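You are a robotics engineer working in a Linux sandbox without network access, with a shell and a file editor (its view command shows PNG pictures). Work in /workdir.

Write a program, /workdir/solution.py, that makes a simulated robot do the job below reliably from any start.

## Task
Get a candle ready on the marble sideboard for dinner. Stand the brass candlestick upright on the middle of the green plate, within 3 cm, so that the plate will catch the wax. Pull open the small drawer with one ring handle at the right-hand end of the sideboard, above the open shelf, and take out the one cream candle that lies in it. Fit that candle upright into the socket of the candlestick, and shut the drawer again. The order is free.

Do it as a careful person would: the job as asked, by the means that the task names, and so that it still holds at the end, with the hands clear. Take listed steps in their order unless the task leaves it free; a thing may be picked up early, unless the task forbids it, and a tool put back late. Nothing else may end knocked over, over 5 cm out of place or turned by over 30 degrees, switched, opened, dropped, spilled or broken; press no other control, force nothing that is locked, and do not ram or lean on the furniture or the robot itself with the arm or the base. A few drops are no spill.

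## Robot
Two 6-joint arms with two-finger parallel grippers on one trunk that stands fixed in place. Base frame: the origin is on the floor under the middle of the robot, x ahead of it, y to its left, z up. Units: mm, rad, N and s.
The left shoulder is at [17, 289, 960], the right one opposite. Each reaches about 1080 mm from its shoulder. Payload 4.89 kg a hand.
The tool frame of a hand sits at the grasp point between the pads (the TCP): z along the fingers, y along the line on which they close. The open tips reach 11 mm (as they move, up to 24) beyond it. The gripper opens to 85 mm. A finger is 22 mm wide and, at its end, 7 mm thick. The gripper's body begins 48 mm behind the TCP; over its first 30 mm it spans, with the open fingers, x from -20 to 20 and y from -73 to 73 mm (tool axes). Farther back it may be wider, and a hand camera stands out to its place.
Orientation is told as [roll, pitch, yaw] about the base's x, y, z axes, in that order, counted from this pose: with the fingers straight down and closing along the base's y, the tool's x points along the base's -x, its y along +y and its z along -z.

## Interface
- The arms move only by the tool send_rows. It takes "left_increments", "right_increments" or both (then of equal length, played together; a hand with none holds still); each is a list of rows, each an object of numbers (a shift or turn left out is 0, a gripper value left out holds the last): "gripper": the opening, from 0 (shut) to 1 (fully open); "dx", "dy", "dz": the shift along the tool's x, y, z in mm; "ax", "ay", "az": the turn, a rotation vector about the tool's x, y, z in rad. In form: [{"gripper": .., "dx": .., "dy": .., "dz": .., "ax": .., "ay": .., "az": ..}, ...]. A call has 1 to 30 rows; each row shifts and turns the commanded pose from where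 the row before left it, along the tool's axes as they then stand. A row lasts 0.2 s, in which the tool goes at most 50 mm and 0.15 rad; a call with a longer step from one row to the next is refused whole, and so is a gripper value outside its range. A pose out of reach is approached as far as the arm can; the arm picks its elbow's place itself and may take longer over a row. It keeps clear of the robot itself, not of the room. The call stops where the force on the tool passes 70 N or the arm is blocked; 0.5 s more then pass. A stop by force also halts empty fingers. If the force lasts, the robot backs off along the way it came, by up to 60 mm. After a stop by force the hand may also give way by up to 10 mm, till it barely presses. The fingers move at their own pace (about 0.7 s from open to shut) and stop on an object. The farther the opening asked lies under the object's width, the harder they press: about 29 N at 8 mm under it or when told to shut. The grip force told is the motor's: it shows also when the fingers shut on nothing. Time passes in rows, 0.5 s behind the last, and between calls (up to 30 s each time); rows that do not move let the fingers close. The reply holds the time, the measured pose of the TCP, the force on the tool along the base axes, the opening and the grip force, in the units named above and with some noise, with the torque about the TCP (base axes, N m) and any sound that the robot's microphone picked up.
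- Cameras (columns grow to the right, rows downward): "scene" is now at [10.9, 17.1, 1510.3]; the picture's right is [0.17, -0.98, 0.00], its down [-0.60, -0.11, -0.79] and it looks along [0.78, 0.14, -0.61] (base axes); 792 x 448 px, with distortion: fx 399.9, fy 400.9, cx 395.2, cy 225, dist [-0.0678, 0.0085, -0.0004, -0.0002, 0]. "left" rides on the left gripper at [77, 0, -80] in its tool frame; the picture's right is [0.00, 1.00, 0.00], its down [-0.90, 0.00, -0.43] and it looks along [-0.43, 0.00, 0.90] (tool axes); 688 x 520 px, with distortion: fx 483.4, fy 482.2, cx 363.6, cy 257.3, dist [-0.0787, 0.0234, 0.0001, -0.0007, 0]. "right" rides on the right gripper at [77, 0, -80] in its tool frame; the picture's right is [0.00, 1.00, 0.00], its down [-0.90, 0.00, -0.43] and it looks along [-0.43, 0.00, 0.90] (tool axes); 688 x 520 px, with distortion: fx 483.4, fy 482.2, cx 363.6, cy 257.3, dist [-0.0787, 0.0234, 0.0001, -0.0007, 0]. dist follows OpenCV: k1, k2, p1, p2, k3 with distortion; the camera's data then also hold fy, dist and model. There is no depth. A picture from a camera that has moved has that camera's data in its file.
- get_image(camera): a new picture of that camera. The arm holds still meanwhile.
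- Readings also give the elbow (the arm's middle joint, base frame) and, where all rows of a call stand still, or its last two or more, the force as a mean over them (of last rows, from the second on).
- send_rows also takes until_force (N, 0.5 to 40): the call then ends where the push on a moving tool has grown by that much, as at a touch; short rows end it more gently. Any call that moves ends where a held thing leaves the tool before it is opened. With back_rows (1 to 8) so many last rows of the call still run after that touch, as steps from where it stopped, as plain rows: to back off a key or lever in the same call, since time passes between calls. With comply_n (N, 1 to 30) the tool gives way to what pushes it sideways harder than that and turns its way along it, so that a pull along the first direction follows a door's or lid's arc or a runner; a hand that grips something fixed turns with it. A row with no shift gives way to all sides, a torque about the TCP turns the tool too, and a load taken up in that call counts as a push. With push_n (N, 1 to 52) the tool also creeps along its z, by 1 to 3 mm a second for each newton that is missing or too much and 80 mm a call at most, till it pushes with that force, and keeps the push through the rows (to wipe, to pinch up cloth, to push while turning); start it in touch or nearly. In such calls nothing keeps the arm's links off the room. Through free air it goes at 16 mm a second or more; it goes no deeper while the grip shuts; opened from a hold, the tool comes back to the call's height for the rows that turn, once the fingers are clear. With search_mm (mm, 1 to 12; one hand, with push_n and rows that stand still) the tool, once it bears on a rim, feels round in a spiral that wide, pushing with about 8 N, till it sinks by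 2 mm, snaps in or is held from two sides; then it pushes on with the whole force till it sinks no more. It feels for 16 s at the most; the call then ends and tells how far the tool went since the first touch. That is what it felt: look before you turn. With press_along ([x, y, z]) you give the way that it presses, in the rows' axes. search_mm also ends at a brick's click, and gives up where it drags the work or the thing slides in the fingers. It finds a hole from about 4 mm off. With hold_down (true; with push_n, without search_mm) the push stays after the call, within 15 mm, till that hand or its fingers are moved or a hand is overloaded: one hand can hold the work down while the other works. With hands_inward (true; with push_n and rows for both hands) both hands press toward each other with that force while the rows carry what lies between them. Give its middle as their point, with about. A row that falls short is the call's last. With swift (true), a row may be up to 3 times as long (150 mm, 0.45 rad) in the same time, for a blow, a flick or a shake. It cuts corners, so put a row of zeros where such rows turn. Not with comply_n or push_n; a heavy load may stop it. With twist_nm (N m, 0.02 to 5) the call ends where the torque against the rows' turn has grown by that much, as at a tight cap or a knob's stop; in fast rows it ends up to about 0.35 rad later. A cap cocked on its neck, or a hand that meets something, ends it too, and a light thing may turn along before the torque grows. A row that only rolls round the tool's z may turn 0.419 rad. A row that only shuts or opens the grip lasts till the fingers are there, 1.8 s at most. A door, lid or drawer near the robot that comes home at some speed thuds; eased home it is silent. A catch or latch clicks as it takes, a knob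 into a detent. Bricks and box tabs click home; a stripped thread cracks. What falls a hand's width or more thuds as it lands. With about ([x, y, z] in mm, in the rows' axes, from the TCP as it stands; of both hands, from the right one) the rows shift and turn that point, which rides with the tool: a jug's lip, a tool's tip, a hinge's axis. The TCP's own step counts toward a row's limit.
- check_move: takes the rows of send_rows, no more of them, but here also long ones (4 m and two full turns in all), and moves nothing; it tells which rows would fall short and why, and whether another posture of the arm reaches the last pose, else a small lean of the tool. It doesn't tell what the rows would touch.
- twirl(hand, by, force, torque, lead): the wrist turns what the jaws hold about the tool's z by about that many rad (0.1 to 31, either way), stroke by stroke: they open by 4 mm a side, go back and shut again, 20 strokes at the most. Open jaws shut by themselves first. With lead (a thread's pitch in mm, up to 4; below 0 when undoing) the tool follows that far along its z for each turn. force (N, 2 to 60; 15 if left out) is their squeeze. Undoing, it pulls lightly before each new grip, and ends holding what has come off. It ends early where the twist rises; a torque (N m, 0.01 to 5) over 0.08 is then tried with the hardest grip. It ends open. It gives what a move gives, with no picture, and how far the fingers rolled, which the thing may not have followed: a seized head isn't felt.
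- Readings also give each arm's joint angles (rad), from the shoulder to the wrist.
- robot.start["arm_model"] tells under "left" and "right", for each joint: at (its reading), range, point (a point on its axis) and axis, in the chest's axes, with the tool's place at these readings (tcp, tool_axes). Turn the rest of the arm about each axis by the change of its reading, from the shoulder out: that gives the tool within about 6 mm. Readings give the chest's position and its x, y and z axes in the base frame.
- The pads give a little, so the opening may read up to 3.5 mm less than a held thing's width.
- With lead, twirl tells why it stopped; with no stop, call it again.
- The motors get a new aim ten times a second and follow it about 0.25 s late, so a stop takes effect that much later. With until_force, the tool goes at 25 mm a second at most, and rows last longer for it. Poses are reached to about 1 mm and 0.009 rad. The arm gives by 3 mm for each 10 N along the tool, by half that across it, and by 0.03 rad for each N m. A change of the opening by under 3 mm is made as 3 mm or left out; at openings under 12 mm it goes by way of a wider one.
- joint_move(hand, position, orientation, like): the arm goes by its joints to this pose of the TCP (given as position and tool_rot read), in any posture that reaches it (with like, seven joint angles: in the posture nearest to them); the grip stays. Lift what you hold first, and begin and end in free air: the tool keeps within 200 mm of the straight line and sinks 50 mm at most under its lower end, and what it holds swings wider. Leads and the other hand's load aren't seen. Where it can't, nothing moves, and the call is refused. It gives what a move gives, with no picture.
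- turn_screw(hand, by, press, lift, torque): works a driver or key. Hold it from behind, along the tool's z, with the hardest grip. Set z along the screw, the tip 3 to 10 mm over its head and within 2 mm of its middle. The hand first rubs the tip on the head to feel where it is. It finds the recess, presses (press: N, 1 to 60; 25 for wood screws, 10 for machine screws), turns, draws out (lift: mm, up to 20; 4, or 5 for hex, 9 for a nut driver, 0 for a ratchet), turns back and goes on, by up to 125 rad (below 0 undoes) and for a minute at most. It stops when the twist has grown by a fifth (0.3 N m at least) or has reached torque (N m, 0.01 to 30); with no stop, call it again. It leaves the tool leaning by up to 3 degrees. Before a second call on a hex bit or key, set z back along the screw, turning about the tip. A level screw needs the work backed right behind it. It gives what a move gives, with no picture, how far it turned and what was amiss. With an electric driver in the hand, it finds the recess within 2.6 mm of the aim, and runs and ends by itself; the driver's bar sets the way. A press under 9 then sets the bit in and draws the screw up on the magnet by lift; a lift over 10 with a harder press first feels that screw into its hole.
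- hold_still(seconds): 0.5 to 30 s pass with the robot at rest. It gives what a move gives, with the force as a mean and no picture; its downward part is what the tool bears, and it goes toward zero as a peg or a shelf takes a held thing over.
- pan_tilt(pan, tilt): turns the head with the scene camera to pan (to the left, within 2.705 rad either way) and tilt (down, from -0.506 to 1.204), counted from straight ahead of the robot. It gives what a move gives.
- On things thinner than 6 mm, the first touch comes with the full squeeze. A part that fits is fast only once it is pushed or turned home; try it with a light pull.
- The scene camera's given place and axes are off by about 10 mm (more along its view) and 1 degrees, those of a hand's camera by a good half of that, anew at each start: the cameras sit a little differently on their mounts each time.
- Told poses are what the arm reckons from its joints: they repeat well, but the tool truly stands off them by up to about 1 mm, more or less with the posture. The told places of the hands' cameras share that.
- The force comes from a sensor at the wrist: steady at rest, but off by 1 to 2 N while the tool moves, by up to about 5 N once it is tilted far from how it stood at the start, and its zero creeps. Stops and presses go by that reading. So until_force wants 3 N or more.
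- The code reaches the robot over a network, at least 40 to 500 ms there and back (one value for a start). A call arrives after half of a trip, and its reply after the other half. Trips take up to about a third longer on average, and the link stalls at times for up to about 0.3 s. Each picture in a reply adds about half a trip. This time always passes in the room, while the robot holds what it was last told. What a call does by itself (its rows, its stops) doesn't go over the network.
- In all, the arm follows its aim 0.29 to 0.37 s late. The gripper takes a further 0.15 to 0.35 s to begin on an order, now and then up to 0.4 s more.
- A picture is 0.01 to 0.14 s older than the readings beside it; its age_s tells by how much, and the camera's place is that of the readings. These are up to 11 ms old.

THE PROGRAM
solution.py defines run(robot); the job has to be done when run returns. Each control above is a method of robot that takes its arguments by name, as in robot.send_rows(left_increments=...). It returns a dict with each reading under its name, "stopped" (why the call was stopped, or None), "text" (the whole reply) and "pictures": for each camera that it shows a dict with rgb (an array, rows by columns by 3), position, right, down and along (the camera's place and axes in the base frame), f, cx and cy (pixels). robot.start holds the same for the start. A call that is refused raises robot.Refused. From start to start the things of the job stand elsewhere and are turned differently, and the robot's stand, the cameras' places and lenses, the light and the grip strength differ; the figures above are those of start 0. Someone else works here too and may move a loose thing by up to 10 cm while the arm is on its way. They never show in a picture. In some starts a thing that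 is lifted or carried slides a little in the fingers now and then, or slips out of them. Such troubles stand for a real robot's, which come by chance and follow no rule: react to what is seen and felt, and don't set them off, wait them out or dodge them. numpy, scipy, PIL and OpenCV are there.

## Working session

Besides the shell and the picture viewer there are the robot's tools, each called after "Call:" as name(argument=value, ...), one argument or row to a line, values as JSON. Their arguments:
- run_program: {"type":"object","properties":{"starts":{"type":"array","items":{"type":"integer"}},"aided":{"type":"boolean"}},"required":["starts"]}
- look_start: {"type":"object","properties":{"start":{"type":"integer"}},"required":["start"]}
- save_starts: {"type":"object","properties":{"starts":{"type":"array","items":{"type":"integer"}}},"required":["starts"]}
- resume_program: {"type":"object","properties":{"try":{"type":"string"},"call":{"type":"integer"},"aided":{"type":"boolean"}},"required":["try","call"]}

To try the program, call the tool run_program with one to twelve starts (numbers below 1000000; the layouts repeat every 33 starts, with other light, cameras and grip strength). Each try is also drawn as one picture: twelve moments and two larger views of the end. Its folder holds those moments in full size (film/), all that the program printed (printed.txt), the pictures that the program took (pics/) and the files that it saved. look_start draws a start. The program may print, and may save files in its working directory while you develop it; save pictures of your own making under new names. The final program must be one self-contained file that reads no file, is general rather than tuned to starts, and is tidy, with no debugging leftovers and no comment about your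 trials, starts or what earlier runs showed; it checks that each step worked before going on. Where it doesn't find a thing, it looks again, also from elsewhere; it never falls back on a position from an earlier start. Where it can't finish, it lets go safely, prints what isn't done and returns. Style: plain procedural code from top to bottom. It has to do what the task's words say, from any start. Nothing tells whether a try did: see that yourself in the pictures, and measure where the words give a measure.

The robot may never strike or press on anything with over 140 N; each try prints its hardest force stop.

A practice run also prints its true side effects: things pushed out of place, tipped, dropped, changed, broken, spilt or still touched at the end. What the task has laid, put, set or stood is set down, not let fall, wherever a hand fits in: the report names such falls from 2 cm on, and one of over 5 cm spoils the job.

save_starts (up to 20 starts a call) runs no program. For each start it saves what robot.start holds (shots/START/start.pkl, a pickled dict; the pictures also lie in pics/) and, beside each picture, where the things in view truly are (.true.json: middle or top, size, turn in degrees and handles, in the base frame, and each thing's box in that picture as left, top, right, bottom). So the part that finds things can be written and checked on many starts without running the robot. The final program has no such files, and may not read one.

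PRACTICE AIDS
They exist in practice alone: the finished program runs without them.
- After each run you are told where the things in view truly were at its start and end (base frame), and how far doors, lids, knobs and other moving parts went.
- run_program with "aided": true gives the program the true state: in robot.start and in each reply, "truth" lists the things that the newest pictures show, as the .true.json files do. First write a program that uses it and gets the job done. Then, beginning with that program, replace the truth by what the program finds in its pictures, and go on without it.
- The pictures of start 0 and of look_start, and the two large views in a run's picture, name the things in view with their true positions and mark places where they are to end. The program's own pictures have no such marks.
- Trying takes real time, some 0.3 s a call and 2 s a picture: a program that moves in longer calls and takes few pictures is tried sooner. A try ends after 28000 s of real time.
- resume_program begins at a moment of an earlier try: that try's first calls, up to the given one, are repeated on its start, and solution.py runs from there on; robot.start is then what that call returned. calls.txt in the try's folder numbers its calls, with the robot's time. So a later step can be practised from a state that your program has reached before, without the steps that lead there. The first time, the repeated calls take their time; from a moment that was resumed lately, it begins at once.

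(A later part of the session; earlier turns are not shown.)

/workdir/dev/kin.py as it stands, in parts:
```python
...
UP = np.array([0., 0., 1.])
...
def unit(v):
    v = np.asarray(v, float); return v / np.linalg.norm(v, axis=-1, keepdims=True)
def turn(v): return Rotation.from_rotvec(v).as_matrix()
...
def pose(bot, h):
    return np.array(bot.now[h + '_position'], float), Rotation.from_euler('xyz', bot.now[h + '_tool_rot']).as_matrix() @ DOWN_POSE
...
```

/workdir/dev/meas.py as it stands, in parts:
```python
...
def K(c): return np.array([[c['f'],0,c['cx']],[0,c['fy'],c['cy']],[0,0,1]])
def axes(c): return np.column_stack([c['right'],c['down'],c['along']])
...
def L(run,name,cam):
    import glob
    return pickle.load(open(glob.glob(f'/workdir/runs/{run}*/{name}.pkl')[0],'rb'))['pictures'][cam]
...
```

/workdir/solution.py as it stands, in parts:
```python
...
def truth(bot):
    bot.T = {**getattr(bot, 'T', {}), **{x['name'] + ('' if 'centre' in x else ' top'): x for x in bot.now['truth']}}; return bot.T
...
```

View /workdir/dev/s.png

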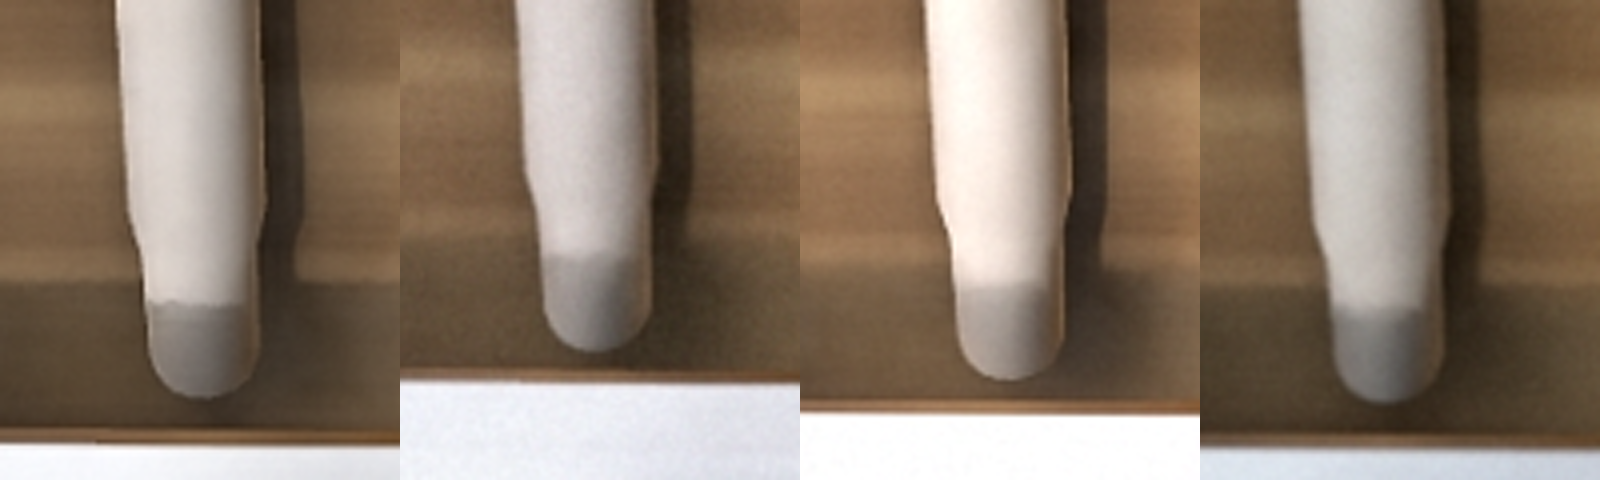

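```bash
cd /workdir/dev; cat > m3.py <<'EOF'
from meas import *
c=L('005','b4','left')
A=np.column_stack([[0,1,0],[-.9012,0,-.4334],[-.4334,0,.9012]]); C=np.array([77,0,-80.])
def proj(P): return cv2.projectPoints((np.array(P,float)-C)@A,np.zeros(3),np.zeros(3),K(c),np.array(c['dist']))[0].reshape(-1,2)
ims=[]
for c in [L('005','b4','left'),L('007_start0','c2','right')]:
    im=cv2.resize((255*(c['rgb'][320:520,:,::-1]/255.)**.55).astype(np.uint8),None,fx=2.5,fy=2.5,interpolation=cv2.INTER_CUBIC)
    for x in (-11,11):
        for y in (-49.5,-42.5,42.5,49.5):
            for z in (11,-26.5):
                u=proj([(x,y,z)])[0]; cv2.circle(im,(int((u[0]+.5)*2.5),int((u[1]+.5-320)*2.5)),3,(0,0,255),-1)
    ims.append(im)
cv2.imwrite('s.png',np.vstack(ims))
import glob
from kin import pose,Record
for f in ['005_start1/b4','005_start1/b1','007_start0/c2','007_start15/r1']:
    r=pickle.load(open('../runs/'+f+'.pkl','rb')); h=[k for k in r['pictures'] if k!='scene'][0]; c=r['pictures'][h]; p,R=pose(Record(now=r),h)
    print(R.T@(c['position']-p),(R.T@axes(c)).round(4).tolist())
EOF
python3 m3.py
```

```text
[ 75.3   1.7 -79.4] [[0.0013, -0.9039, -0.4278], [1.0, 0.0013, 0.0003], [0.0002, -0.4278, 0.9039]]
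[ 76.7   1.4 -78. ] [[0.0003, -0.9015, -0.4327], [1.0, -0.0001, 0.0009], [-0.0009, -0.4327, 0.9015]]
[ 77.2  -0.8 -79.8] [[0.0009, -0.9016, -0.4326], [1.0, 0.0005, 0.0011], [-0.0007, -0.4326, 0.9016]]
[ 75.8  -0.8 -79.2] [[-0.0029, -0.9024, -0.4308], [1.0, -0.0014, -0.0039], [0.0029, -0.4307, 0.9025]]
```

View /workdir/dev/s.png

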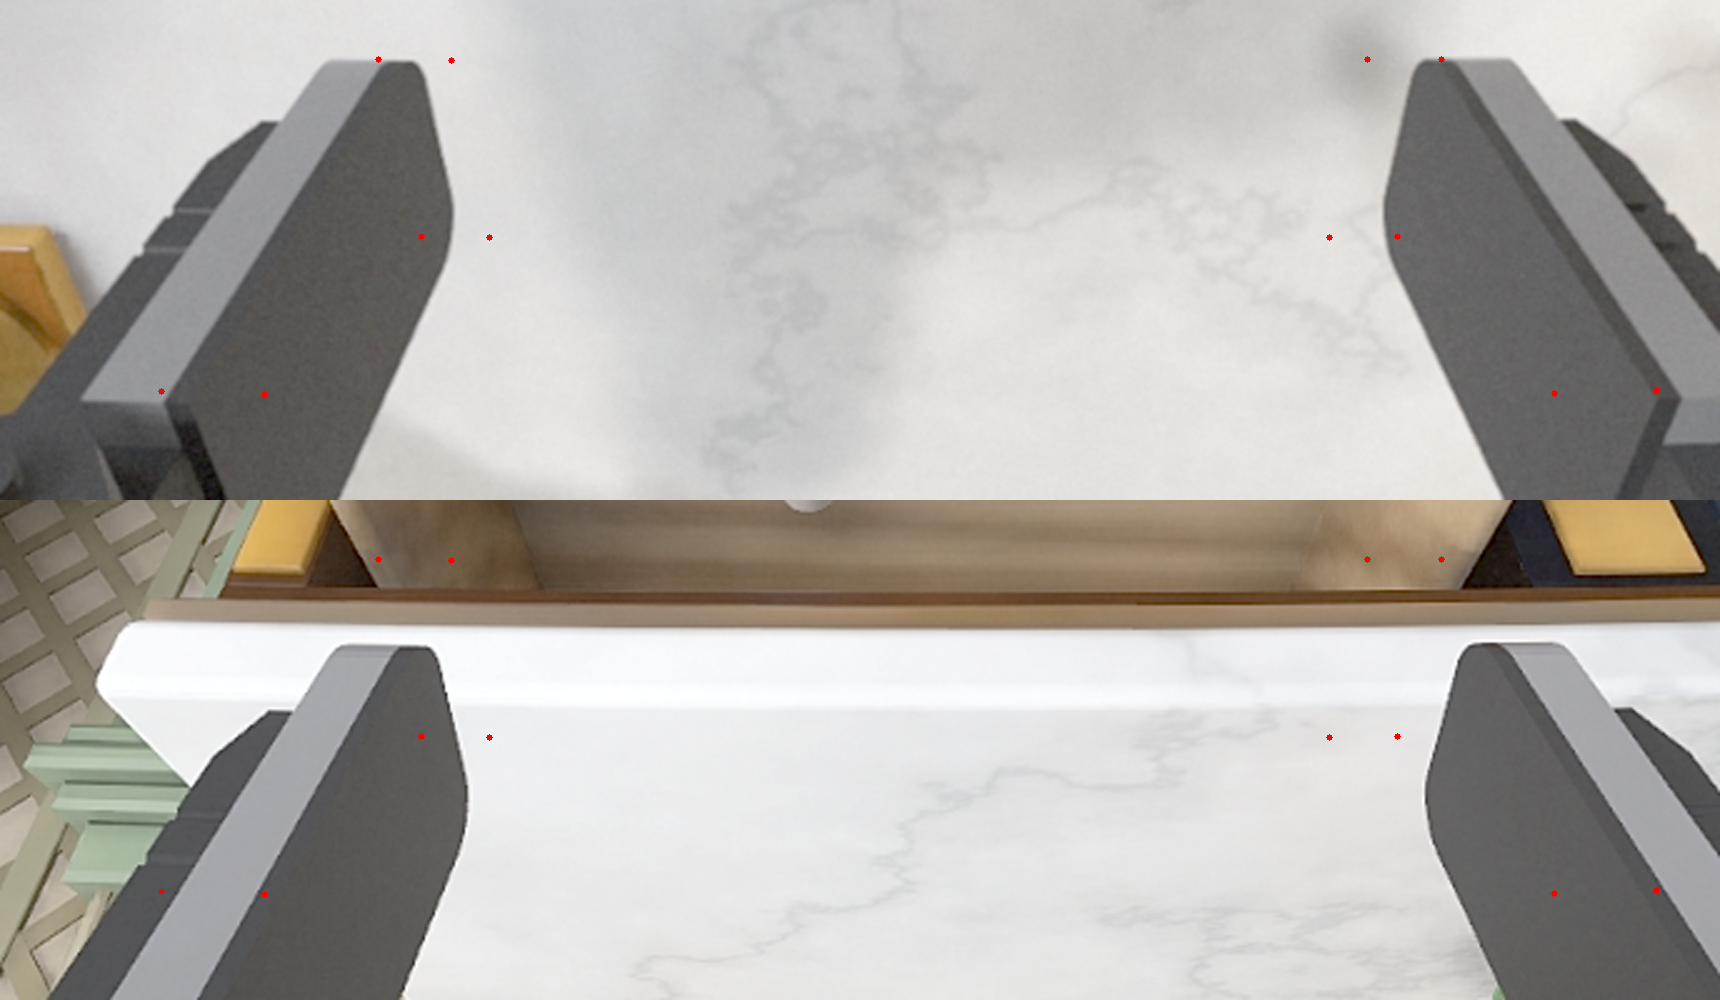

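```bash
cd /workdir/dev; cat > vis.py <<'EOF'
from scipy.ndimage import map_coordinates, gaussian_filter1d
CAMERA_AT = np.array([77., 0., -80.])
CAMERA_AXES = np.array([[0., -.9012, -.4334], [1., 0., 0.], [0., -.4334, .9012]])
def make_view(pic, mount=None):
    A = np.column_stack([pic['right'], pic['down'], pic['along']]); A = Rotation.from_matrix(A).as_matrix(); at = np.array(pic['position'], float)
    R = A @ CAMERA_AXES.T; v = Record(rgb=pic['rgb'].astype(np.float32), at=at, axes=A, tool=(at - R @ CAMERA_AT, R), dist=np.array(pic['dist'], float),
        focal=np.array([pic['f'], pic['fy']]), centre=np.array([pic['cx'], pic['cy']]))
    if mount is not None:
        v.at = at + A @ mount[:3]; v.axes = A @ turn(mount[3:])
    return v
def project(v, P):
    c = (P - v.at) @ v.axes; n = c[..., :2] / np.maximum(c[..., 2:], 1e-3); r2 = np.minimum((n * n).sum(-1, keepdims=True), 3.)
    k1, k2, p1, p2, k3 = v.dist; x, y = n[..., :1], n[..., 1:]
    n = n * (1 + r2 * (k1 + r2 * (k2 + r2 * k3))) + np.concatenate([2 * p1 * x * y + p2 * (r2 + 2 * x * x), p1 * (r2 + 2 * y * y) + 2 * p2 * x * y], -1)
    return n * v.focal + v.centre
def rays(v, uv):
    K = np.array([[v.focal[0], 0, v.centre[0]], [0, v.focal[1], v.centre[1]], [0, 0, 1]])
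    n = cv2.undistortPoints(np.asarray(uv, float).reshape(-1, 1, 2), K, v.dist).reshape(-1, 2)
    return unit(np.c_[n, np.ones(len(n))] @ v.axes.T)
def on_plane(v, uv, point, normal):
    d = rays(v, uv); return v.at + d * (((point - v.at) @ normal) / (d @ normal))[:, None]
def sample(v, image, P):
    uv = project(v, P); return map_coordinates(image, [uv[..., 1], uv[..., 0]], order=1, cval=np.nan)
def across(v, P, T, out):
    n = unit(np.cross(P - v.at, T)); return n * np.sign((n * out).sum(-1))[:, None]
def edge_offsets(v, image, P, N, reach):
    """Where the image falls most steeply along the normals, in pixels."""
    px = np.linalg.norm(P - v.at, axis=1) / v.focal[0]; d = np.arange(-reach - 2, reach + 2.1, .5)
    g = -gaussian_filter1d(sample(v, image, P[:, None] + N[:, None] * (px[:, None] * d)[..., None]), 1.5, axis=1, order=1, mode='nearest', truncate=2.7) * 2
    g = np.nan_to_num(g); g[:, :3] = g[:, -3:] = 0; k = np.clip(g.argmax(1), 1, len(d) - 2); i = np.arange(len(P))
    a, b, c = g[i, k - 1], g[i, k], g[i, k + 1]
    return d[k] + .25 * (c - a) / np.maximum(2 * b - a - c, 1e-9), b, px
def fit(outline, x, spread, reaches, strong, debug=None):
    """outline(x) -> list of (view, image, P, N, move); move(x) gives the points for other x."""
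    x0 = np.array(x, float); x = x0.copy(); spread = np.asarray(spread, float)
    for reach in reaches:
        J, e, w = [], [], []
        for v, image, P, N, move in outline(x):
            d, s, px = edge_offsets(v, image, P, N, reach)
            J.append(np.stack([((move(x + k * 1e-3) - P) * N).sum(1) / px * 1e3 for k in np.diag(spread)], 1)); e.append(d); w.append(np.clip(s / strong, 0, 1))
        J, e, w = np.concatenate(J), np.concatenate(e), np.concatenate(w); step = np.zeros(len(x))
        for scale in np.geomspace(reach, max(.5, reach / 6), 6):
            W = w / (1 + ((e - J @ step) / scale) ** 2) ** 2
            step = np.linalg.solve(J.T @ (J * W[:, None]) + np.eye(len(x)), J.T @ (W * e) - (x - x0) / spread)
        x = x + step * spread
    r = e - J @ step
    if debug is not None: debug.update(r=r, w=w)
    return x, float(np.mean((np.abs(r) < 1.2) & (w > .5)))
def finger_edges(half=42.5, tip=11., wide=11., thick=7., top=11.):
    P, T, out = [], [], []
    for s in (-1, 1):
        for z in np.linspace(-18, tip - 4, 16): P.append([-wide, s * half, z]); T.append([0, 0, 1]); out.append([0, -s, 0])
        for x in np.linspace(-7, 7, 10): P.append([x, s * half, tip]); T.append([1, 0, 0]); out.append([0, -s, 0])
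        for y in np.linspace(2, thick - 2, 6): P.append([top, s * (half + y), tip]); T.append([0, 1, 0]); out.append([0, 0, 1])
        for z in np.linspace(tip - 7.5, tip - 3, 6): P.append([wide, s * (half + thick), z]); T.append([0, 0, 1]); out.append([0, s, 0])
    return np.array(P), np.array(T, float), np.array(out, float)
def calibrate(pic, opening, debug=None, **kw):
    v = make_view(pic); p, R = v.tool; dark = -np.log(v.rgb.mean(2) + 30)
    P, T, out = finger_edges(opening / 2, **kw); P, T, out = p + P @ R.T, T @ R.T, out @ R.T
    N = across(v, P, T, out); g = np.arange(-14, 14.1, 1.5); shifts = np.stack(np.meshgrid(g, g, g), -1).reshape(-1, 3); Q = P - (shifts @ v.axes.T)[:, None]
    score = np.nan_to_num(np.clip(sample(v, dark, Q - 1.2 * N) - sample(v, dark, Q + 1.2 * N), -.4, .4)).mean(1)
    def moved(x): return v.at + (P - v.at - v.axes @ x[:3]) @ v.axes @ turn(x[3:]) @ v.axes.T
    def outline(x):
        Q = moved(x); return [(v, -v.rgb.mean(2), Q, across(v, Q, T, out), moved)]
    x, q = fit(outline, np.r_[shifts[score.argmax()], 0, 0, 0], [8, 8, 8, .008, .008, .008], [8, 4, 3, 3], 8, debug)
    return x, q
EOF
cat > t1.py <<'EOF'
exec(open('kin.py').read()); exec(open('vis.py').read())
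np.set_printoptions(precision=2,suppress=True,linewidth=200)
for st in [0,2,3,6,15,16,18,21]:
    for nm in ['c1','c2']:
        r=pickle.load(open(f'../runs/007_start{st}/{nm}.pkl','rb')); h=list(r['pictures'])[0]; dbg={}
        x,q=calibrate(r['pictures'][h],r[h+'_opening'],dbg)
        rr=dbg['r'].reshape(2,-1)
        print(st,nm,r[h+'_opening'],x[:3],np.degrees(x[3:]),'%.2f'%q,np.array([[np.median(a) for a in np.split(b,[8,16,21,26,32])] for b in rr]).ravel())
EOF
python3 t1.py
```

```text
0 c1 85.2 [-3.38 -2.58 13.34] [-0.01  0.01  0.02] 0.46 [-4.51  0.01 -0.01 -3.33 -2.2   1.78 -4.5   0.01 -0.05  0.03  0.03 -1.25]
0 c2 85.2 [-3.36 -2.61 13.3 ] [-0.    0.    0.02] 0.50 [-4.41 -0.04  0.02  0.05  3.02 -1.57 -4.42 -0.09  0.02  0.02  0.95 -1.32]
2 c1 85.1 [-2.68  2.69 -0.86] [-0.06  0.08 -0.09] 0.62 [ 0.07 -0.09 -0.01  0.2  -0.15  1.62  0.01  0.01  0.04 -0.05 -1.48 -1.06]
2 c2 85.1 [-2.6   2.69 -0.82] [-0.07  0.04 -0.08] 0.67 [ 0.06 -0.08 -0.03  0.02 -1.74 -4.5   0.03  0.04 -0.04 -0.02  1.03  2.61]
3 c1 85.1 [ -3.28  10.1  -14.73] [-0.02 -0.08 -0.28] 0.24 [-0.68  0.03  0.11 -0.    0.75 -2.05 -0.99  0.8  -1.37 -0.87 -0.34  2.25]
3 c2 85.1 [-3.13  0.68  4.65] [0.03 0.11 0.25] 0.66 [-0.06  0.02 -0.06  0.02 -3.47 -2.1  -0.06  0.03  0.04  0.    0.13 -3.12]
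6 c1 85.1 [-10.52   8.28  10.74] [ 0.   -0.03  0.03] 0.41 [ 1.25  0.09  0.1  -0.09 -0.26 -0.77  0.01  0.05 -3.13 -1.41  0.67 -1.66]
6 c2 85.1 [ 0.97 -6.59  5.14] [0.04 0.24 0.68] 0.50 [-4.5  -1.92  3.31  3.36 -0.06  0.03 -4.5  -0.62  0.22  0.03 -4.51 -0.34]
15 c1 85.2 [-8.79  6.11  8.6 ] [ 0.07 -0.01 -0.38] 0.29 [ 0.08 -1.41  1.96  0.35  0.29  1.04 -0.    0.04 -3.22 -3.22 -0.27 -0.95]
15 c2 85.2 [ 4.47 -5.28  2.37] [ 0.02 -0.24 -0.75] 0.55 [-2.5  -0.63  0.24  0.03 -1.65 -0.2  -4.5  -1.57  3.19  3.34 -0.07  0.05]
16 c1 85.1 [-12.16  11.42  10.17] [0.09 0.15 0.01] 0.59 [-0.03 -0.45  0.53 -0.13  0.05 -2.54 -0.12 -0.03  0.65  3.47 -0.56  1.41]
16 c2 85.1 [-3.59 -2.69 -6.9 ] [-0.16  0.2   0.42] 0.76 [ 0.14  0.03 -0.09 -0.1   0.7  -2.39  0.05  0.21 -0.05 -0.21  0.39 -1.95]
18 c1 85.2 [-2.52  3.12 -1.5 ] [-0.01  0.02 -0.2 ] 0.55 [ 0.05 -0.05  0.42  3.13 -1.48  1.78 -0.04  0.06 -0.05 -0.02 -0.49 -4.5 ]
18 c2 85.2 [-2.58  3.15 -1.47] [ 0.01  0.03 -0.23] 0.66 [ 0.04 -0.06 -0.02  0.05  1.88 -4.5  -0.05  0.03  0.02 -0.01 -2.16  3.19]
21 c1 84.8 [-4.62  6.72 17.38] [-0.02  0.06 -0.13] 0.38 [ 0.05 -0.02 -2.86 -2.85  1.79  1.98  0.75  0.05  0.08 -0.12 -2.45  3.28]
21 c2 84.8 [ 4.61 -1.96 -5.84] [0.03 0.17 0.13] 0.68 [-0.03 -0.01  0.09 -0.08 -3.24 -4.49 -0.14 -0.39  0.45  0.48 -1.47 -3.3 ]
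```

```bash
cd /workdir/dev; cat > t2.py <<'EOF'
exec(open('kin.py').read()); exec(open('vis.py').read())
np.set_printoptions(precision=2,suppress=True,linewidth=200)
r=pickle.load(open(f'../runs/005_start1/b4.pkl','rb')); dbg={}
x,q=calibrate(r['pictures']['left'],85,dbg); print(x,q); print(dbg['r'].reshape(2,-1).round(1))
for nm,c in [('b2',(800,434)),('b1',(850,416))]:
    v=make_view(pickle.load(open(f'../runs/005_start1/{nm}.pkl','rb'))['pictures']['left'],x); c=np.array([*c,0.])
    f=unit((c-v.at)*[1,1,0]); l=np.cross(UP,f); print(v.at)
    z,y=np.meshgrid(np.arange(1100,900,-.2),np.arange(-60,60,.2),indexing='ij')
    P=c+z[...,None]*UP+y[...,None]*l; uv=project(v,P).astype(np.float32)
    im=cv2.remap(v.rgb,uv[...,0],uv[...,1],1)[:,:,::-1].astype(np.uint8).copy()
    for zz in range(910,1100,10): cv2.line(im,(0,(1100-zz)*5),(600,(1100-zz)*5),(255,0,0),1); cv2.putText(im,str(zz-930),(0,(1100-zz)*5),0,.45,(0,0,255))
    for yy in range(-50,60,10): cv2.line(im,((yy+60)*5,0),((yy+60)*5,1000),(255,0,0),1)
    cv2.imwrite(nm+'r.png',im)
cv2.imwrite('s.png',np.hstack([cv2.imread('b2r.png'),cv2.imread('b1r.png')]))
EOF
python3 t2.py
```

```text
[-0.86  4.01 10.02  0.    0.    0.  ] 0.6578947368421053
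[[-4.5  0.  -0.  -0.1  0.  -0.   0.   0.   0.  -0.   0.1 -0.   0.1  0.   0.  -0.1 -0.1 -0.   0.   0.1 -0.  -0.  -0.   0.1  0.1 -0.2 -2.3  0.2 -2.6  1.4  2.4 -1.1 -2.4 -2.4 -2.4 -2.4 -2.6 -3.3]
 [-4.5 -0.1 -0.1  0.  -0.  -0.1 -0.1  0.   0.1  0.1 -0.   0.  -0.  -0.   0.1 -0.1 -0.1 -0.1 -0.1  0.  -0.   0.1  0.1  0.2  0.1 -0.2 -0.2 -1.   3.4 -3.4  3.3 -0.5 -2.3 -2.4 -2.3 -2.3 -2.6 -3.3]]
[ 641.85  416.66 1059.88]
[ 551.68  416.83 1186.62]
```

View /workdir/dev/s.png

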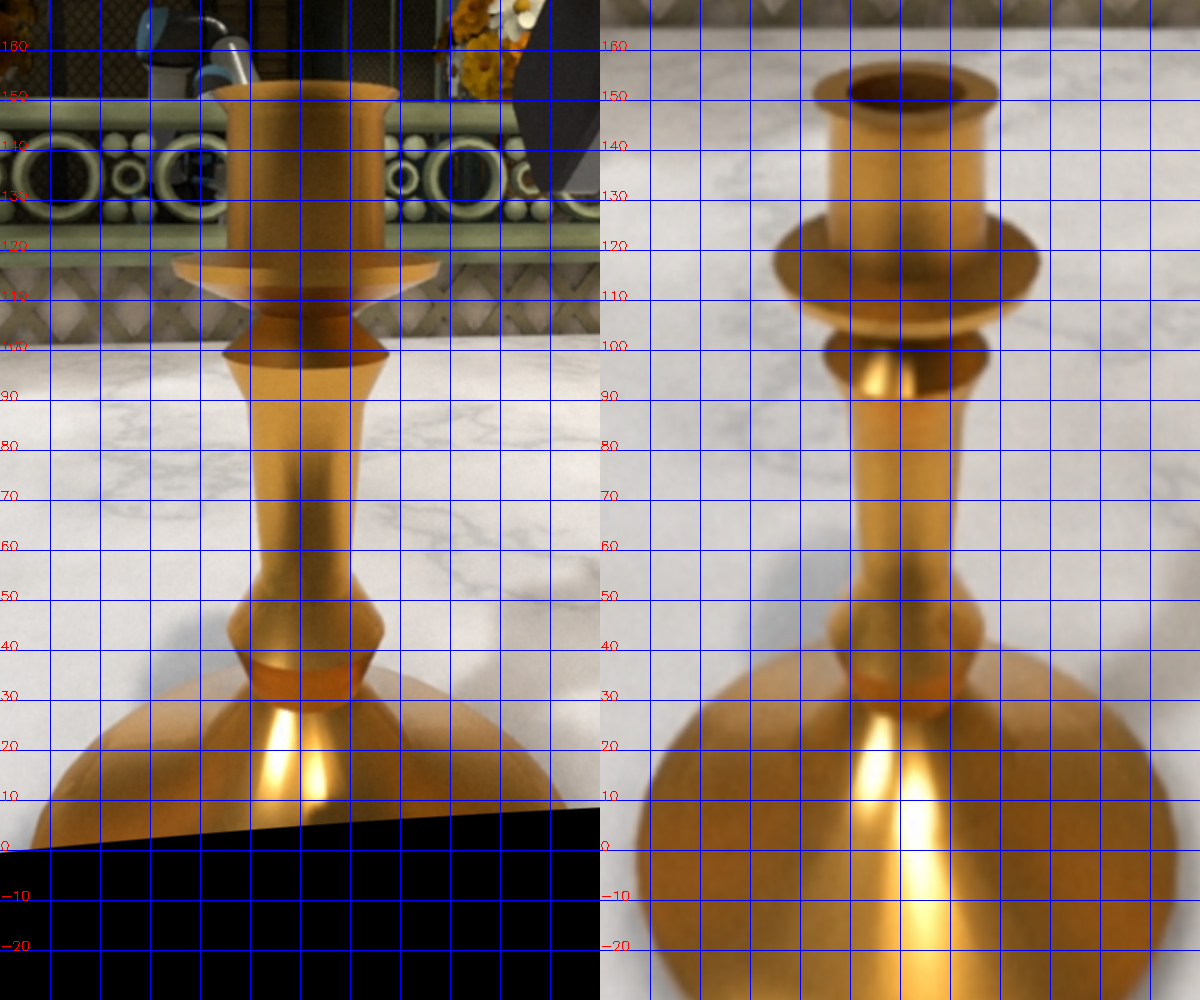

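```bash
cd /workdir/dev; cat > p1_motion.py <<'EOF'
"""Stand the candlestick on the plate, fetch the candle from the drawer, fit it and shut the drawer."""
from itertools import product
from types import SimpleNamespace as Record

import cv2
import numpy as np
from scipy.ndimage import gaussian_filter1d, map_coordinates
from scipy.spatial.transform import Rotation

deg = np.radians
UP = np.array([0., 0., 1.])

# The robot (mm).
SIDE = {"left": -1., "right": 1.}
OTHER = {"left": "right", "right": "left"}
FINGERS_DOWN = np.diag([-1., 1., -1.])
UPPER_ARM, FOREARM, WRIST_SHIFT, WRIST_LINK, HAND_LENGTH = 425., 392., 134., 100., 242.
WIDE_OPEN = 85.
CAMERA_AT = np.array([77., 0., -80.])
CAMERA_AXES = np.array([[0., -.9012, -.4334], [1., 0., 0.], [0., -.4334, .9012]])
HAND_BALLS = np.array([[0, 0, -275, 45], [0, 0, -235, 48], [0, 0, -190, 45], [0, 0, -150, 43], [0, 0, -110, 43],
                       [0, 45, -70, 30], [0, -45, -70, 30], [0, 0, -70, 30], [77, 0, -88, 27], [45, 0, -105, 27],
                       [0, 50, -30, 20], [0, -50, -30, 20], [0, 46, 3, 14], [0, -46, 3, 14]], float)

# The sizes of the things (mm). Round things are given as (height, radius) along their axis.
TOP = 930.
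SLAB = 28.
RING_HEIGHT, RING_RADIUS, RING_TUBE = 832., 24.5, 3.3
DRAWER_HALF_WIDTH, DRAWER_FLOOR, DRAWER_RIM, DRAWER_PULL = 170., 793., 880., 385.
PLATE_RADIUS, PLATE_RIM, PLATE_FLOOR = 99.5, 19., 6.
STICK = np.array([[0, 53], [5, 53], [11, 41], [20, 22], [33, 10.5], [44, 15.5], [55, 9], [90, 11.5], [99, 16.5],
                  [108, 10], [114, 25], [118, 26.5], [118.1, 15.7], [147, 15.7], [152, 18.5]])
STICK_HEIGHT, STICK_STEM, SOCKET_DEPTH = 152., 72., 30.
CANDLE = np.array([[0, 11], [26, 11], [32, 13], [80, 13], [310, 10], [340, 3]], float)
CANDLE_LENGTH, CANDLE_MIDDLE = 356., 155.


class Trouble(Exception):
    """A step that could not be done."""


# ---------------------------------------------------------------- geometry

def unit(v):
    v = np.asarray(v, float)
    return v / np.maximum(np.linalg.norm(v, axis=-1, keepdims=True), 1e-12)


def length(v):
    return float(np.linalg.norm(v))


def flat(v):
    return np.asarray(v) * [1., 1., 0.]


def level(heading):
    return np.array([np.cos(heading), np.sin(heading), 0.])


def heading_of(v):
    return float(np.arctan2(v[1], v[0]))


def turn(vector):
    return Rotation.from_rotvec(vector).as_matrix()


def turn_vector(R):
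    return Rotation.from_matrix(R).as_rotvec()


def turn_between(a, b):
    axis = np.cross(a, b)
    return turn(unit(axis) * np.arctan2(length(axis), a @ b))


def hand_axes(heading, pitch):
    """Tool axes for fingers that point along heading and pitch below level, closing sideways."""
    z = level(heading) * np.cos(pitch) - UP * np.sin(pitch)
    y = np.cross(UP, level(heading))
    return np.column_stack([np.cross(y, z), y, z])


def camera_pose(target, heading, pitch, distance):
    """The tool pose at which the hand's camera looks at target along heading and pitch below level."""
    R = hand_axes(heading, pitch + np.arcsin(-CAMERA_AXES[0, 2]))
    return target - R @ (CAMERA_AXES[:, 2] * distance + CAMERA_AT), R


# ---------------------------------------------------------------- the arms and the room

def joints_for(bot, hand, p, R):
    """Joint angles, elbow up, for one or many tool poses; NaN where they are out of reach."""
    s, p = SIDE[hand], np.atleast_2d(p)
    R = np.broadcast_to(R, (len(p), 3, 3))
    z = R[:, :, 2]
    wrist = p - HAND_LENGTH * z - bot.base[hand]
    with np.errstate(invalid="ignore"):
        swing = np.arctan2(wrist[:, 1], wrist[:, 0]) - np.arcsin(s * WRIST_SHIFT / np.hypot(wrist[:, 0], wrist[:, 1]))
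        out = np.stack([np.cos(swing), np.sin(swing), 0 * swing], 1)
        bend = np.arccos(np.clip(s * (z * np.cross(UP, out)).sum(1), -1, 1))
        droop = np.arctan2(-(z * out).sum(1), -z[:, 2])
        link = out * np.cos(droop)[:, None] - UP * np.sin(droop)[:, None]
        end = wrist - WRIST_LINK * link
        far, high = (end * out).sum(1), end[:, 2]
        elbow = np.arccos((far ** 2 + high ** 2 - UPPER_ARM ** 2 - FOREARM ** 2) / (2 * UPPER_ARM * FOREARM))
        lean = np.arctan2(far, high) - np.arctan2(FOREARM * np.sin(elbow), UPPER_ARM + FOREARM * np.cos(elbow))
        roll = s * np.arctan2((link * R[:, :, 1]).sum(1), -(link * R[:, :, 0]).sum(1))
    return np.stack([s * swing, lean, elbow, lean + elbow - droop, bend, roll], 1)


def arm_chain(bot, hand, q):
    """Tool places, tool axes and the corners of the arm for rows of joint angles."""
    s, q = SIDE[hand], np.atleast_2d(q)
    swing, lean, elbow, wrist, bend, roll = q.T[:, :, None]
    out = np.concatenate([np.cos(swing), s * np.sin(swing), 0 * swing], 1)
    inward = s * np.cross(UP, out)
    droop = lean + elbow - wrist
    upper = UPPER_ARM * (out * np.sin(lean) + UP * np.cos(lean))
    fore = FOREARM * (out * np.sin(lean + elbow) + UP * np.cos(lean + elbow))
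    link = out * np.cos(droop) - UP * np.sin(droop)
    z = inward * np.cos(bend) - (UP * np.cos(droop) + out * np.sin(droop)) * np.sin(bend)
    x = -link * np.cos(roll) - s * np.cross(z, link) * np.sin(roll)
    shift = WRIST_SHIFT * inward
    corners = bot.base[hand] + np.stack([shift, shift + upper, upper, upper + fore, upper + fore + shift,
                                         upper + fore + shift + WRIST_LINK * link], 1)
    return corners[:, -1] + HAND_LENGTH * z, np.stack([x, np.cross(z, x), z], 2), corners


def arm_balls(bot, hand, q):
    """Balls (middles, radii) that cover the arm, the hand and its load; the first nine are the upper arm."""
    p, R, corners = arm_chain(bot, hand, q)
    middles, radii = [], []
    for i, (count, first, last) in enumerate([(7, 65, 60), (2, 65, 65), (7, 58, 42), (3, 48, 45), (2, 45, 45)]):
        t = np.linspace(0, 1, count)[None, :, None]
        middles.append(corners[:, i, None] * (1 - t) + corners[:, i + 1, None] * t)
        radii.append(np.linspace(first, last, count))
    carried = np.vstack([HAND_BALLS, bot.load[hand]])
    middles.append(p[:, None] + np.einsum("nij,kj->nki", R, carried[:, :3]))
    return np.concatenate(middles, 1), np.concatenate(radii + [carried[:, 3]])


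def box_distance(P, low, high):
    beyond = np.maximum(np.array(low) - P, P - np.array(high))
    return np.linalg.norm(np.maximum(beyond, 0), axis=-1) + np.minimum(beyond.max(-1), 0)


def post_distance(P, foot, radius, low, high):
    beyond = np.stack([np.linalg.norm((P - foot)[..., :2], axis=-1) - radius,
                       np.maximum(low - P[..., 2], P[..., 2] - high)], -1)
    return np.linalg.norm(np.maximum(beyond, 0), axis=-1) + np.minimum(beyond.max(-1), 0)


def room_distance(bot, P, ignore=()):
    """How far points are from the furniture, the things on it and the robot's trunk."""
    gaps = [box_distance(P, (-130, -560, 730), (185, 560, 800)), post_distance(P, np.zeros(3), 110, 0, 800),
            post_distance(P, np.array([-90., 0, 0]), 30, 0, 1450), post_distance(P, np.array([-80., 0, 0]), 135, 1420, 1600)]
    if bot.board is not None:
        local = (P - bot.board.origin) @ bot.board.axes
        gaps += [box_distance(local, (0, -200, 0), (600, 3000, TOP)), 540 - local[..., 0],
                 box_distance(local, (-500, -1200, 0), (600, -420, 1000))]
        if bot.drawer_out > 5 and "drawer" not in ignore:
            gaps.append(box_distance(local, (-bot.drawer_out, -DRAWER_HALF_WIDTH, 775), (0, DRAWER_HALF_WIDTH, DRAWER_RIM)))
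    gaps += [post_distance(P, *post) for name, posts in bot.things.items() if name not in ignore for post in posts]
    return np.min(gaps, 0)


def clearance(bot, hand, q, ignore=()):
    """The least gap round the arm for rows of joint angles; far below 0 where the joints can't take them."""
    q = np.atleast_2d(q)
    usable = ((q > bot.limits[hand][:, 0]) & (q < bot.limits[hand][:, 1])).all(1)
    P, radii = arm_balls(bot, hand, np.nan_to_num(q))
    gap = (room_distance(bot, P, ignore) - radii).min(1)
    others, other_radii = arm_balls(bot, OTHER[hand], joints(bot, OTHER[hand]))
    between = np.linalg.norm(P[:, :, None] - others[0], axis=-1) - radii[:, None] - other_radii
    own = np.linalg.norm(P[:, 17:, None] - P[:, None, :7], axis=-1) - radii[17:, None] - radii[:7]
    plinth = post_distance(P[:, 13:], bot.base[hand], 80, 800, 1030) - radii[13:]
    wrist_out = np.linalg.norm((P[:, 20] - bot.base[hand])[:, :2], axis=1) - WRIST_SHIFT - 20
    gap = np.min([gap, between.min((1, 2)) - 15, own.min((1, 2)) + 15, plinth.min(1), wrist_out], 0)
    return np.where(usable, gap, -1000.)


def joint_path(a, b):
    return np.linspace(a, b, int(np.abs(b - a).max() / .05) + 2)


def plan(bot, hand, goal):
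    """Joint angles along a free way to goal: straight if that is free, else by one or two places between."""
    here = joints(bot, hand)
    here = np.clip(here, bot.limits[hand][:, 0] + 1e-3, bot.limits[hand][:, 1] - 1e-3)
    ends = np.array([here, goal])
    end_gaps = clearance(bot, hand, ends)

    def free(a, b):
        path = joint_path(a, b)
        away = np.abs(path[:, None] - ends).max(2)
        needed = np.minimum(30., (end_gaps - 4 + 60 * away).min(1))
        return all((clearance(bot, hand, path[k::4]) >= needed[k::4]).all() for k in range(min(4, len(path))))

    if free(here, goal):
        return joint_path(here, goal)
    chance = np.random.default_rng(0)
    between = here + (goal - here) * chance.random((1500, 1))
    between += chance.normal(size=between.shape) * chance.uniform(.1, .7, (len(between), 1))
    between = between[clearance(bot, hand, between) > 45]
    between = between[np.argsort(np.linalg.norm(between - here, axis=1) + np.linalg.norm(between - goal, axis=1))]
    reached, reaching = [], []
    for via in between[:250]:
        first, last = free(here, via), free(via, goal)
        if first and last:
            return np.vstack([joint_path(here, via), joint_path(via, goal)[1:]])
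        reached += [via] * first
        reaching += [via] * last
    for a, b in product(reached[:15], reaching[:15]):
        if free(a, b):
            return np.vstack([joint_path(here, a), joint_path(a, b)[1:], joint_path(b, goal)[1:]])
    return None


# ---------------------------------------------------------------- moving

def connect(robot):
    """Everything that the program knows about the robot and the room."""
    start = robot.start
    bot = Record(robot=robot, now=dict(start), aim={}, base={}, limits={}, mount={}, load={}, things={},
                 board=None, drawer_out=0.)
    for hand in SIDE:
        model = start["arm_model"][hand]
        bot.base[hand] = np.array(start["chest position"]) + np.array(model["point"][0]) @ np.array(start["chest axes"])
        limits = np.delete(np.array(model["range"]), 2, 0) + [.04, -.04]
        limits[2, 0], limits[4] = .2, (.3, 2.8)
        bot.limits[hand] = limits
        bot.aim[hand] = pose(bot, hand)
        bot.load[hand] = np.zeros((0, 4))
    return bot


def pose(bot, hand):
    return (np.array(bot.now[hand + "_position"], float),
            Rotation.from_euler("xyz", bot.now[hand + "_tool_rot"]).as_matrix() @ FINGERS_DOWN)


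def joints(bot, hand):
    return np.delete(np.array(bot.now[hand + "_joint angles"], float), 2)


def opening(bot, hand):
    return bot.now[hand + "_opening"]


def force(bot, hand):
    return np.array(bot.now[hand + "_ft_force"], float)


def send(bot, hand, rows, **options):
    reply = bot.robot.send_rows(**{hand + "_increments": rows}, **options)
    bot.now.update(reply)
    return reply["stopped"]


def follow(bot, hand, poses, step=45., spin=.14, width=None, **options):
    """Move the tool along straight lines through poses. Returns why it stopped early, or None."""
    (p0, R0), rows, aims = bot.aim[hand], [], []
    for p1, R1 in poses:
        twist = turn_vector(R0.T @ R1)
        count = max(1, int(np.ceil(max(length(p1 - p0) / step, length(twist) / spin))))
        for i in range(count):
            shift = (R0 @ turn(twist * i / count)).T @ (p1 - p0)
            rows.append(dict(zip(("dx", "dy", "dz", "ax", "ay", "az"), (np.r_[shift, twist] / count).tolist())))
            aims.append((p0 + (p1 - p0) * (i + 1) / count, R0 @ turn(twist * (i + 1) / count)))
        p0, R0 = p1, R1
    if width is not None:
        rows[0]["gripper"] = width / WIDE_OPEN
    for first in range(0, len(rows), 30):
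        stopped = send(bot, hand, rows[first:first + 30], **options)
        p, R = bot.aim[hand] = aims[first:first + 30][-1]
        reached, axes = pose(bot, hand)
        if stopped or length(reached - p) > 6 or length(turn_vector(R.T @ axes)) > .04:
            bot.aim[hand] = reached, axes
        if stopped or length(reached - p) > 15:
            return stopped or "fell short"
    return None


def move(bot, hand, p, R=None, **options):
    return follow(bot, hand, [(p, bot.aim[hand][1] if R is None else R)], **options)


def shift(bot, hand, by, **options):
    return move(bot, hand, bot.aim[hand][0] + by, **options)


def set_fingers(bot, hand, width):
    send(bot, hand, [{"gripper": width / WIDE_OPEN}])
    return opening(bot, hand)


def rest(bot, seconds=.5):
    bot.now.update(bot.robot.hold_still(seconds=seconds))


def travel(bot, hand, p, R, step=45., spin=.14, **options):
    """Go to a pose by a planned free way. Returns why it didn't get there, or None."""
    goal = joints_for(bot, hand, p, R)[0]
    path = plan(bot, hand, goal) if clearance(bot, hand, goal)[0] > -100 else None
    if path is None:
        return "no free way"
    places, axes, _ = arm_chain(bot, hand, path)
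    poses, last = [], 0
    for i in range(1, len(path) - 1):
        if length(places[i + 1] - places[last]) > step or length(turn_vector(axes[last].T @ axes[i + 1])) > spin:
            poses.append((places[i], axes[i]))
            last = i
    return follow(bot, hand, poses + [(p, R)], step, spin, **options)


def line_clearance(bot, hand, poses, ignore=()):
    """The least gap along straight lines through poses."""
    places, axes = [poses[0][0]], [poses[0][1]]
    for (p0, R0), (p1, R1) in zip(poses, poses[1:]):
        twist = turn_vector(R0.T @ R1)
        for t in np.linspace(0, 1, int(max(length(p1 - p0) / 25, length(twist) / .1)) + 2)[1:]:
            places.append(p0 + (p1 - p0) * t)
            axes.append(R0 @ turn(twist * t))
    q = joints_for(bot, hand, np.array(places), np.array(axes))
    if len(q) > 1 and not np.abs(np.diff(q, axis=0)).max() < .6:
        return -1000.
    return float(clearance(bot, hand, q, ignore).min())

EOF
cat > devlog.py <<'EOF'

import pickle as _pickle, time as _time
class _Logged:
    def __init__(s, robot):
        s._r = robot; s.start = robot.start; s.Refused = robot.Refused; s.n = 0; s.f = open('log.txt', 'w'); s.truth = {}; s.last = dict(robot.start); s._truth(robot.start)
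    def _truth(s, r):
        for x in r.get('truth', []): s.truth[x['name'] + ('' if 'centre' in x else ' top')] = x
    def __getattr__(s, name):
        def call(**kw):
            import traceback
            who = '>'.join(f.name for f in traceback.extract_stack()[:-1] if f.filename.endswith('solution.py') and f.name not in ('run', '_run', 'send', 'follow', '<module>'))
            r = getattr(s._r, name)(**kw); s.n += 1; s._truth(r); s.last.update(r)
            if name == 'get_image':
                d = {k: v for k, v in s.last.items() if k not in ('pictures', 'arm_model')}; d['who'] = who; d['camera'] = kw['camera']; d['pic'] = {k: v for k, v in r['pictures'][kw['camera']].items() if k != 'rgb'}
                _pickle.dump(d, open('p%03d.pkl' % s.n, 'wb')); s.f.write('%d %s PIC %s\n' % (s.n, who, kw['camera']))
            else:
                h = 'left' if 'left_increments' in kw else 'right' if 'right_increments' in kw else getattr(s, 'h', 'left'); s.h = h
                base = set(l.split(':')[0] for l in s.start['text'].split('\n'))
                extra = [l for l in r['text'].split('\n') if l.split(':')[0] not in base and 'joints allow' not in l]
                s.f.write('%d %s t%.0f %s %s F%s M%s op%s/%s %s %s\n' % (s.n, who, r['t'], h[0], r[h + '_position'], r[h + '_ft_force'], r[h + '_moment'], r[h + '_opening'], r[h + '_grip_force'], {k: v for k, v in kw.items() if 'incr' not in k} or '', ' '.join(extra)))
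            s.f.flush(); return r
        return call
def log(*a):
    with np.printoptions(precision=2, suppress=True, linewidth=200): _LOG.f.write('   # ' + ' '.join(str(round(x, 2)) if isinstance(x, float) else str(x) for x in a) + '\n'); _LOG.f.flush()
_run = run
def run(robot):
    global _LOG
    _LOG = _Logged(robot); t = _time.process_time(); _run(_LOG); log('cpu', _time.process_time() - t)
EOF
cat > e4.py <<'EOF'
def snap(bot,cam): return bot.robot.get_image(camera=cam)
def T(bot,n): return bot.robot.truth[n]
def must(x,what=''):
    if x: raise Trouble(what+' '+str(x))
def view_from(bot,hand,target,heads,pitches,dists,gap=35):
    for d,pi,hd in product(dists,pitches,heads):
        p,R=camera_pose(target,hd,deg(pi),d)
        if clearance(bot,hand,joints_for(bot,hand,p,R))[0]>gap and not travel(bot,hand,p,R):
            log('view',hand,d,pi,np.degrees(hd)); snap(bot,hand); return hd
    log('no view',hand); return None
def park(bot,h):
    q=np.array([-.5,-.3,1.9,1.9,1.57,0]); 
    p,R,_=arm_chain(bot,h,q); must(travel(bot,h,p[0],R[0]),'park')
def stick_at(bot):
    c=T(bot,'brass candlestick'); s=np.array([*c['centre'][:2],c['foot_top_z'][0]]); bot.things['stick']=[(s,55,TOP,TOP+25),(s,28,TOP,TOP+160)]; return s
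def plate_at(bot):
    s=np.array(T(bot,'side plate top')['top']); bot.things['plate']=[(s,100,TOP,TOP+20)]; return s
def grips(bot,h,at):
    out=[]
    for pi,dh in product((38,32,45),(0,10,-10,20,-20,35,-35)):
        R=hand_axes(heading_of(at-bot.base[h])-SIDE[h]*.13+deg(dh),deg(pi)); p=at+STICK_STEM*UP
        if line_clearance(bot,h,[(p-150*R[:,2],R),(p,R),(p+40*UP,R)],('stick',))>5: out.append((pi,R))
    return out
def carry(bot,h,goal):
    s=stick_at(bot); pi,R=grips(bot,h,s)[0]; p=s+STICK_STEM*UP
    must(travel(bot,h,p-230*R[:,2],R,width=85)); snap(bot,h)
    for back in (120,60):
        move(bot,h,p-back*R[:,2]); snap(bot,h); s2=stick_at(bot)
        if length(s2-s)>5: log('moved at',back,s2-s); shift(bot,h,-60*R[:,2]); return carry(bot,h,goal)
    move(bot,h,p,step=20); snap(bot,h); rest(bot); set_fingers(bot,h,0); snap(bot,h)
    R2=[g[1] for g in grips(bot,h,goal) if g[0]==pi][0]; p2=goal+STICK_STEM*UP
    st=shift(bot,h,35*UP,step=10); rest(bot); snap(bot,h); log(T(bot,'brass candlestick'))
    st=st or move(bot,h,p2+30*UP,R2,step=25,spin=.07); snap(bot,h); snap(bot,'scene'); log(T(bot,'brass candlestick'),T(bot,'side plate top'))
    if st: print('SLIP stick',st,T(bot,'brass candlestick')); set_fingers(bot,h,85); shift(bot,h,-150*bot.aim[h][1][:,2]); snap(bot,h); return carry(bot,h,goal)
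    shift(bot,h,-18*UP,step=10); move(bot,h,p2-15*UP,step=2,until_force=4); rest(bot)
    set_fingers(bot,h,85); shift(bot,h,-200*R2[:,2]); snap(bot,h); log(T(bot,'brass candlestick'))
def run(robot):
    try: job(robot)
    except Trouble as e: print('TROUBLE',e)
def job(robot):
    bot=connect(robot); D=T(bot,'candle drawer')
    ring=np.array(D['handles'][0])+[0,0,24]; U=-unit(D['axis']); V=np.cross(UP,U); az=heading_of(U)
    bot.board=Record(origin=flat(ring),axes=np.column_stack([U,V,UP])); B=lambda u,v,z: flat(ring)+u*U+v*V+z*UP
    bot.things['vases']=[x for v in (265,1050) for x in ((B(413,v,0),75,TOP,1100),(B(413,v,0),150,1100,1380))]
    plate=plate_at(bot); stick=stick_at(bot)
    for h in ('right','left'):
        tgt=B(150,(30 if h=='right' else 500),TOP); hd=heading_of(tgt-bot.base[h])
        view_from(bot,h,tgt,[az,(az+hd)/2,hd],[65,50,35],[400,500,650])
        view_from(bot,h,plate if h=='right' else stick,[hd,hd+.3,hd-.3],[50,35],[400,500,650])
        park(bot,h)
    hs=[h for h in SIDE if grips(bot,h,stick) and grips(bot,h,plate)]; log('hands',hs)
    if hs: carry(bot,hs[0],plate); h=hs[0]
    else:
        carry(bot,'left',B(90,230,TOP)); park(bot,'left'); carry(bot,'right',plate); h='right'
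    plate=plate_at(bot); stick=stick_at(bot)
    hd=heading_of(plate-bot.base[h]); view_from(bot,h,plate+60*UP,[hd,hd+.3,hd-.3],[50,35],[320,400,500]); park(bot,h)
    h='right' if abs(az)<.3 else 'left'
    must(travel(bot,h,ring-200*U+200*UP,hand_axes(az,deg(65)))); snap(bot,h)
    R=hand_axes(az,deg(30))
    move(bot,h,ring-70*U+30*UP,R); snap(bot,h)
    follow(bot,h,[(ring-30*U+3*UP,R),(ring-13*U+6*UP,R)],step=15,width=75)
    set_fingers(bot,h,40); p=bot.aim[h][0]
    follow(bot,h,[(p+25*(-U*np.sin(a)+UP*(1-np.cos(a))),R) for a in deg([15,30,45,60,75])],step=10); hold=bot.aim[h][0]+R[:,2]*14
    path=[]
    for t in np.linspace(0,1,29)[1:]:
        Q=hand_axes(az,deg(30+45*t)); path.append((hold-385*t*U-Q[:,2]*14,Q))
    follow(bot,h,path); set_fingers(bot,h,75); shift(bot,h,160*UP); bot.drawer_out=385; park(bot,h)
    def tops(h):
        out=[]
        for dh in (30,-30,40,-40,50,-50,60,-60):
            for extra in (0,):
                R=hand_axes(heading_of(stick-bot.base[h])+deg(dh),deg(15))@np.diag([-1.,-1,1]); p=stick+(STICK_HEIGHT+CANDLE_MIDDLE)*UP
                if line_clearance(bot,h,[(p+30*UP,R),(p-35*UP,R),(p-35*UP-100*R[:,2],R)])>20: out.append((dh,R))
        return out
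    h=[h for h in ('right','left') if tops(h)][0]; o=OTHER[h]; log(h,[t[0] for t in tops(h)])
    must(travel(bot,h,ring-170*U+230*UP,hand_axes(az,deg(85)),width=85)); snap(bot,h)
    c=np.array(T(bot,'spare candle')['centre'])+23*U; R=hand_axes(az,deg(75))
    move(bot,h,c+110*UP-20*U,R,width=50); snap(bot,h); log(T(bot,'spare candle'))
    move(bot,h,c+30*UP); move(bot,h,c-5*UP,step=3,until_force=4); rest(bot); shift(bot,h,4.5*UP); snap(bot,h)
    set_fingers(bot,h,0); snap(bot,h); p=bot.aim[h][0]; butt=c+155*U
    Q=turn(V*deg(16)); p1=butt+12*UP+Q@(p-butt)-15*U; R1=Q@R; ax=Q@-U
    st=follow(bot,h,[(p+12*UP,R),(p1,R1),(p1+110*ax,R1)],step=12,spin=.05); rest(bot); snap(bot,h); log(T(bot,'spare candle'))
    if st: print('SLIP candle',st,T(bot,'spare candle'))
    shift(bot,h,130*UP,step=25)
    d=R.T@-U; off=R.T@(c-p); bot.load[h]=np.array([[*(off+d*s),15] for s in np.linspace(-155,200,13)])
    R2=tops(h)[0][1]; p2=stick+(STICK_HEIGHT+CANDLE_MIDDLE+40)*UP-R2@off
    st=travel(bot,h,p2,R2,step=30,spin=.1); snap(bot,h); snap(bot,'scene'); log(T(bot,'spare candle'))
    if st: print('SLIP candle 2',st,T(bot,'spare candle')); return
    shift(bot,h,-25*UP); top=stick+STICK_HEIGHT*UP; hd=heading_of(top-bot.base[o]); s=SIDE[o]
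    view_from(bot,o,top+40*UP,[hd,hd+s*.2,hd-s*.2],[10,20],[300,380,460])
    view_from(bot,o,top,[hd+s*a for a in (.6,.45,.3)],[35,20],[250,320,400])
    view_from(bot,o,top,[hd-s*a for a in (.3,.15,0)],[45,35,20],[250,320,400])
    cd=T(bot,'spare candle'); log(cd, T(bot,'candlestick socket top'))
    rest(bot); st=shift(bot,h,-55*UP,step=2,until_force=5); rest(bot); snap(bot,o); log(T(bot,'spare candle'))
    if pose(bot,h)[0][2]>p2[2]-55:
        send(bot,h,[{}]*3,push_n=10,search_mm=4,press_along=(R2.T@-UP).tolist()); bot.aim[h]=pose(bot,h); snap(bot,o); print('SEARCH')
    set_fingers(bot,h,85); shift(bot,h,-130*R2[:,2]); bot.load[h]=np.zeros((0,4)); snap(bot,h); snap(bot,o); log(T(bot,'spare candle'),T(bot,'brass candlestick')); print(T(bot,'spare candle'))
EOF
cat p1_motion.py e4.py devlog.py > ../solution.py
```

```text
(no output)
```

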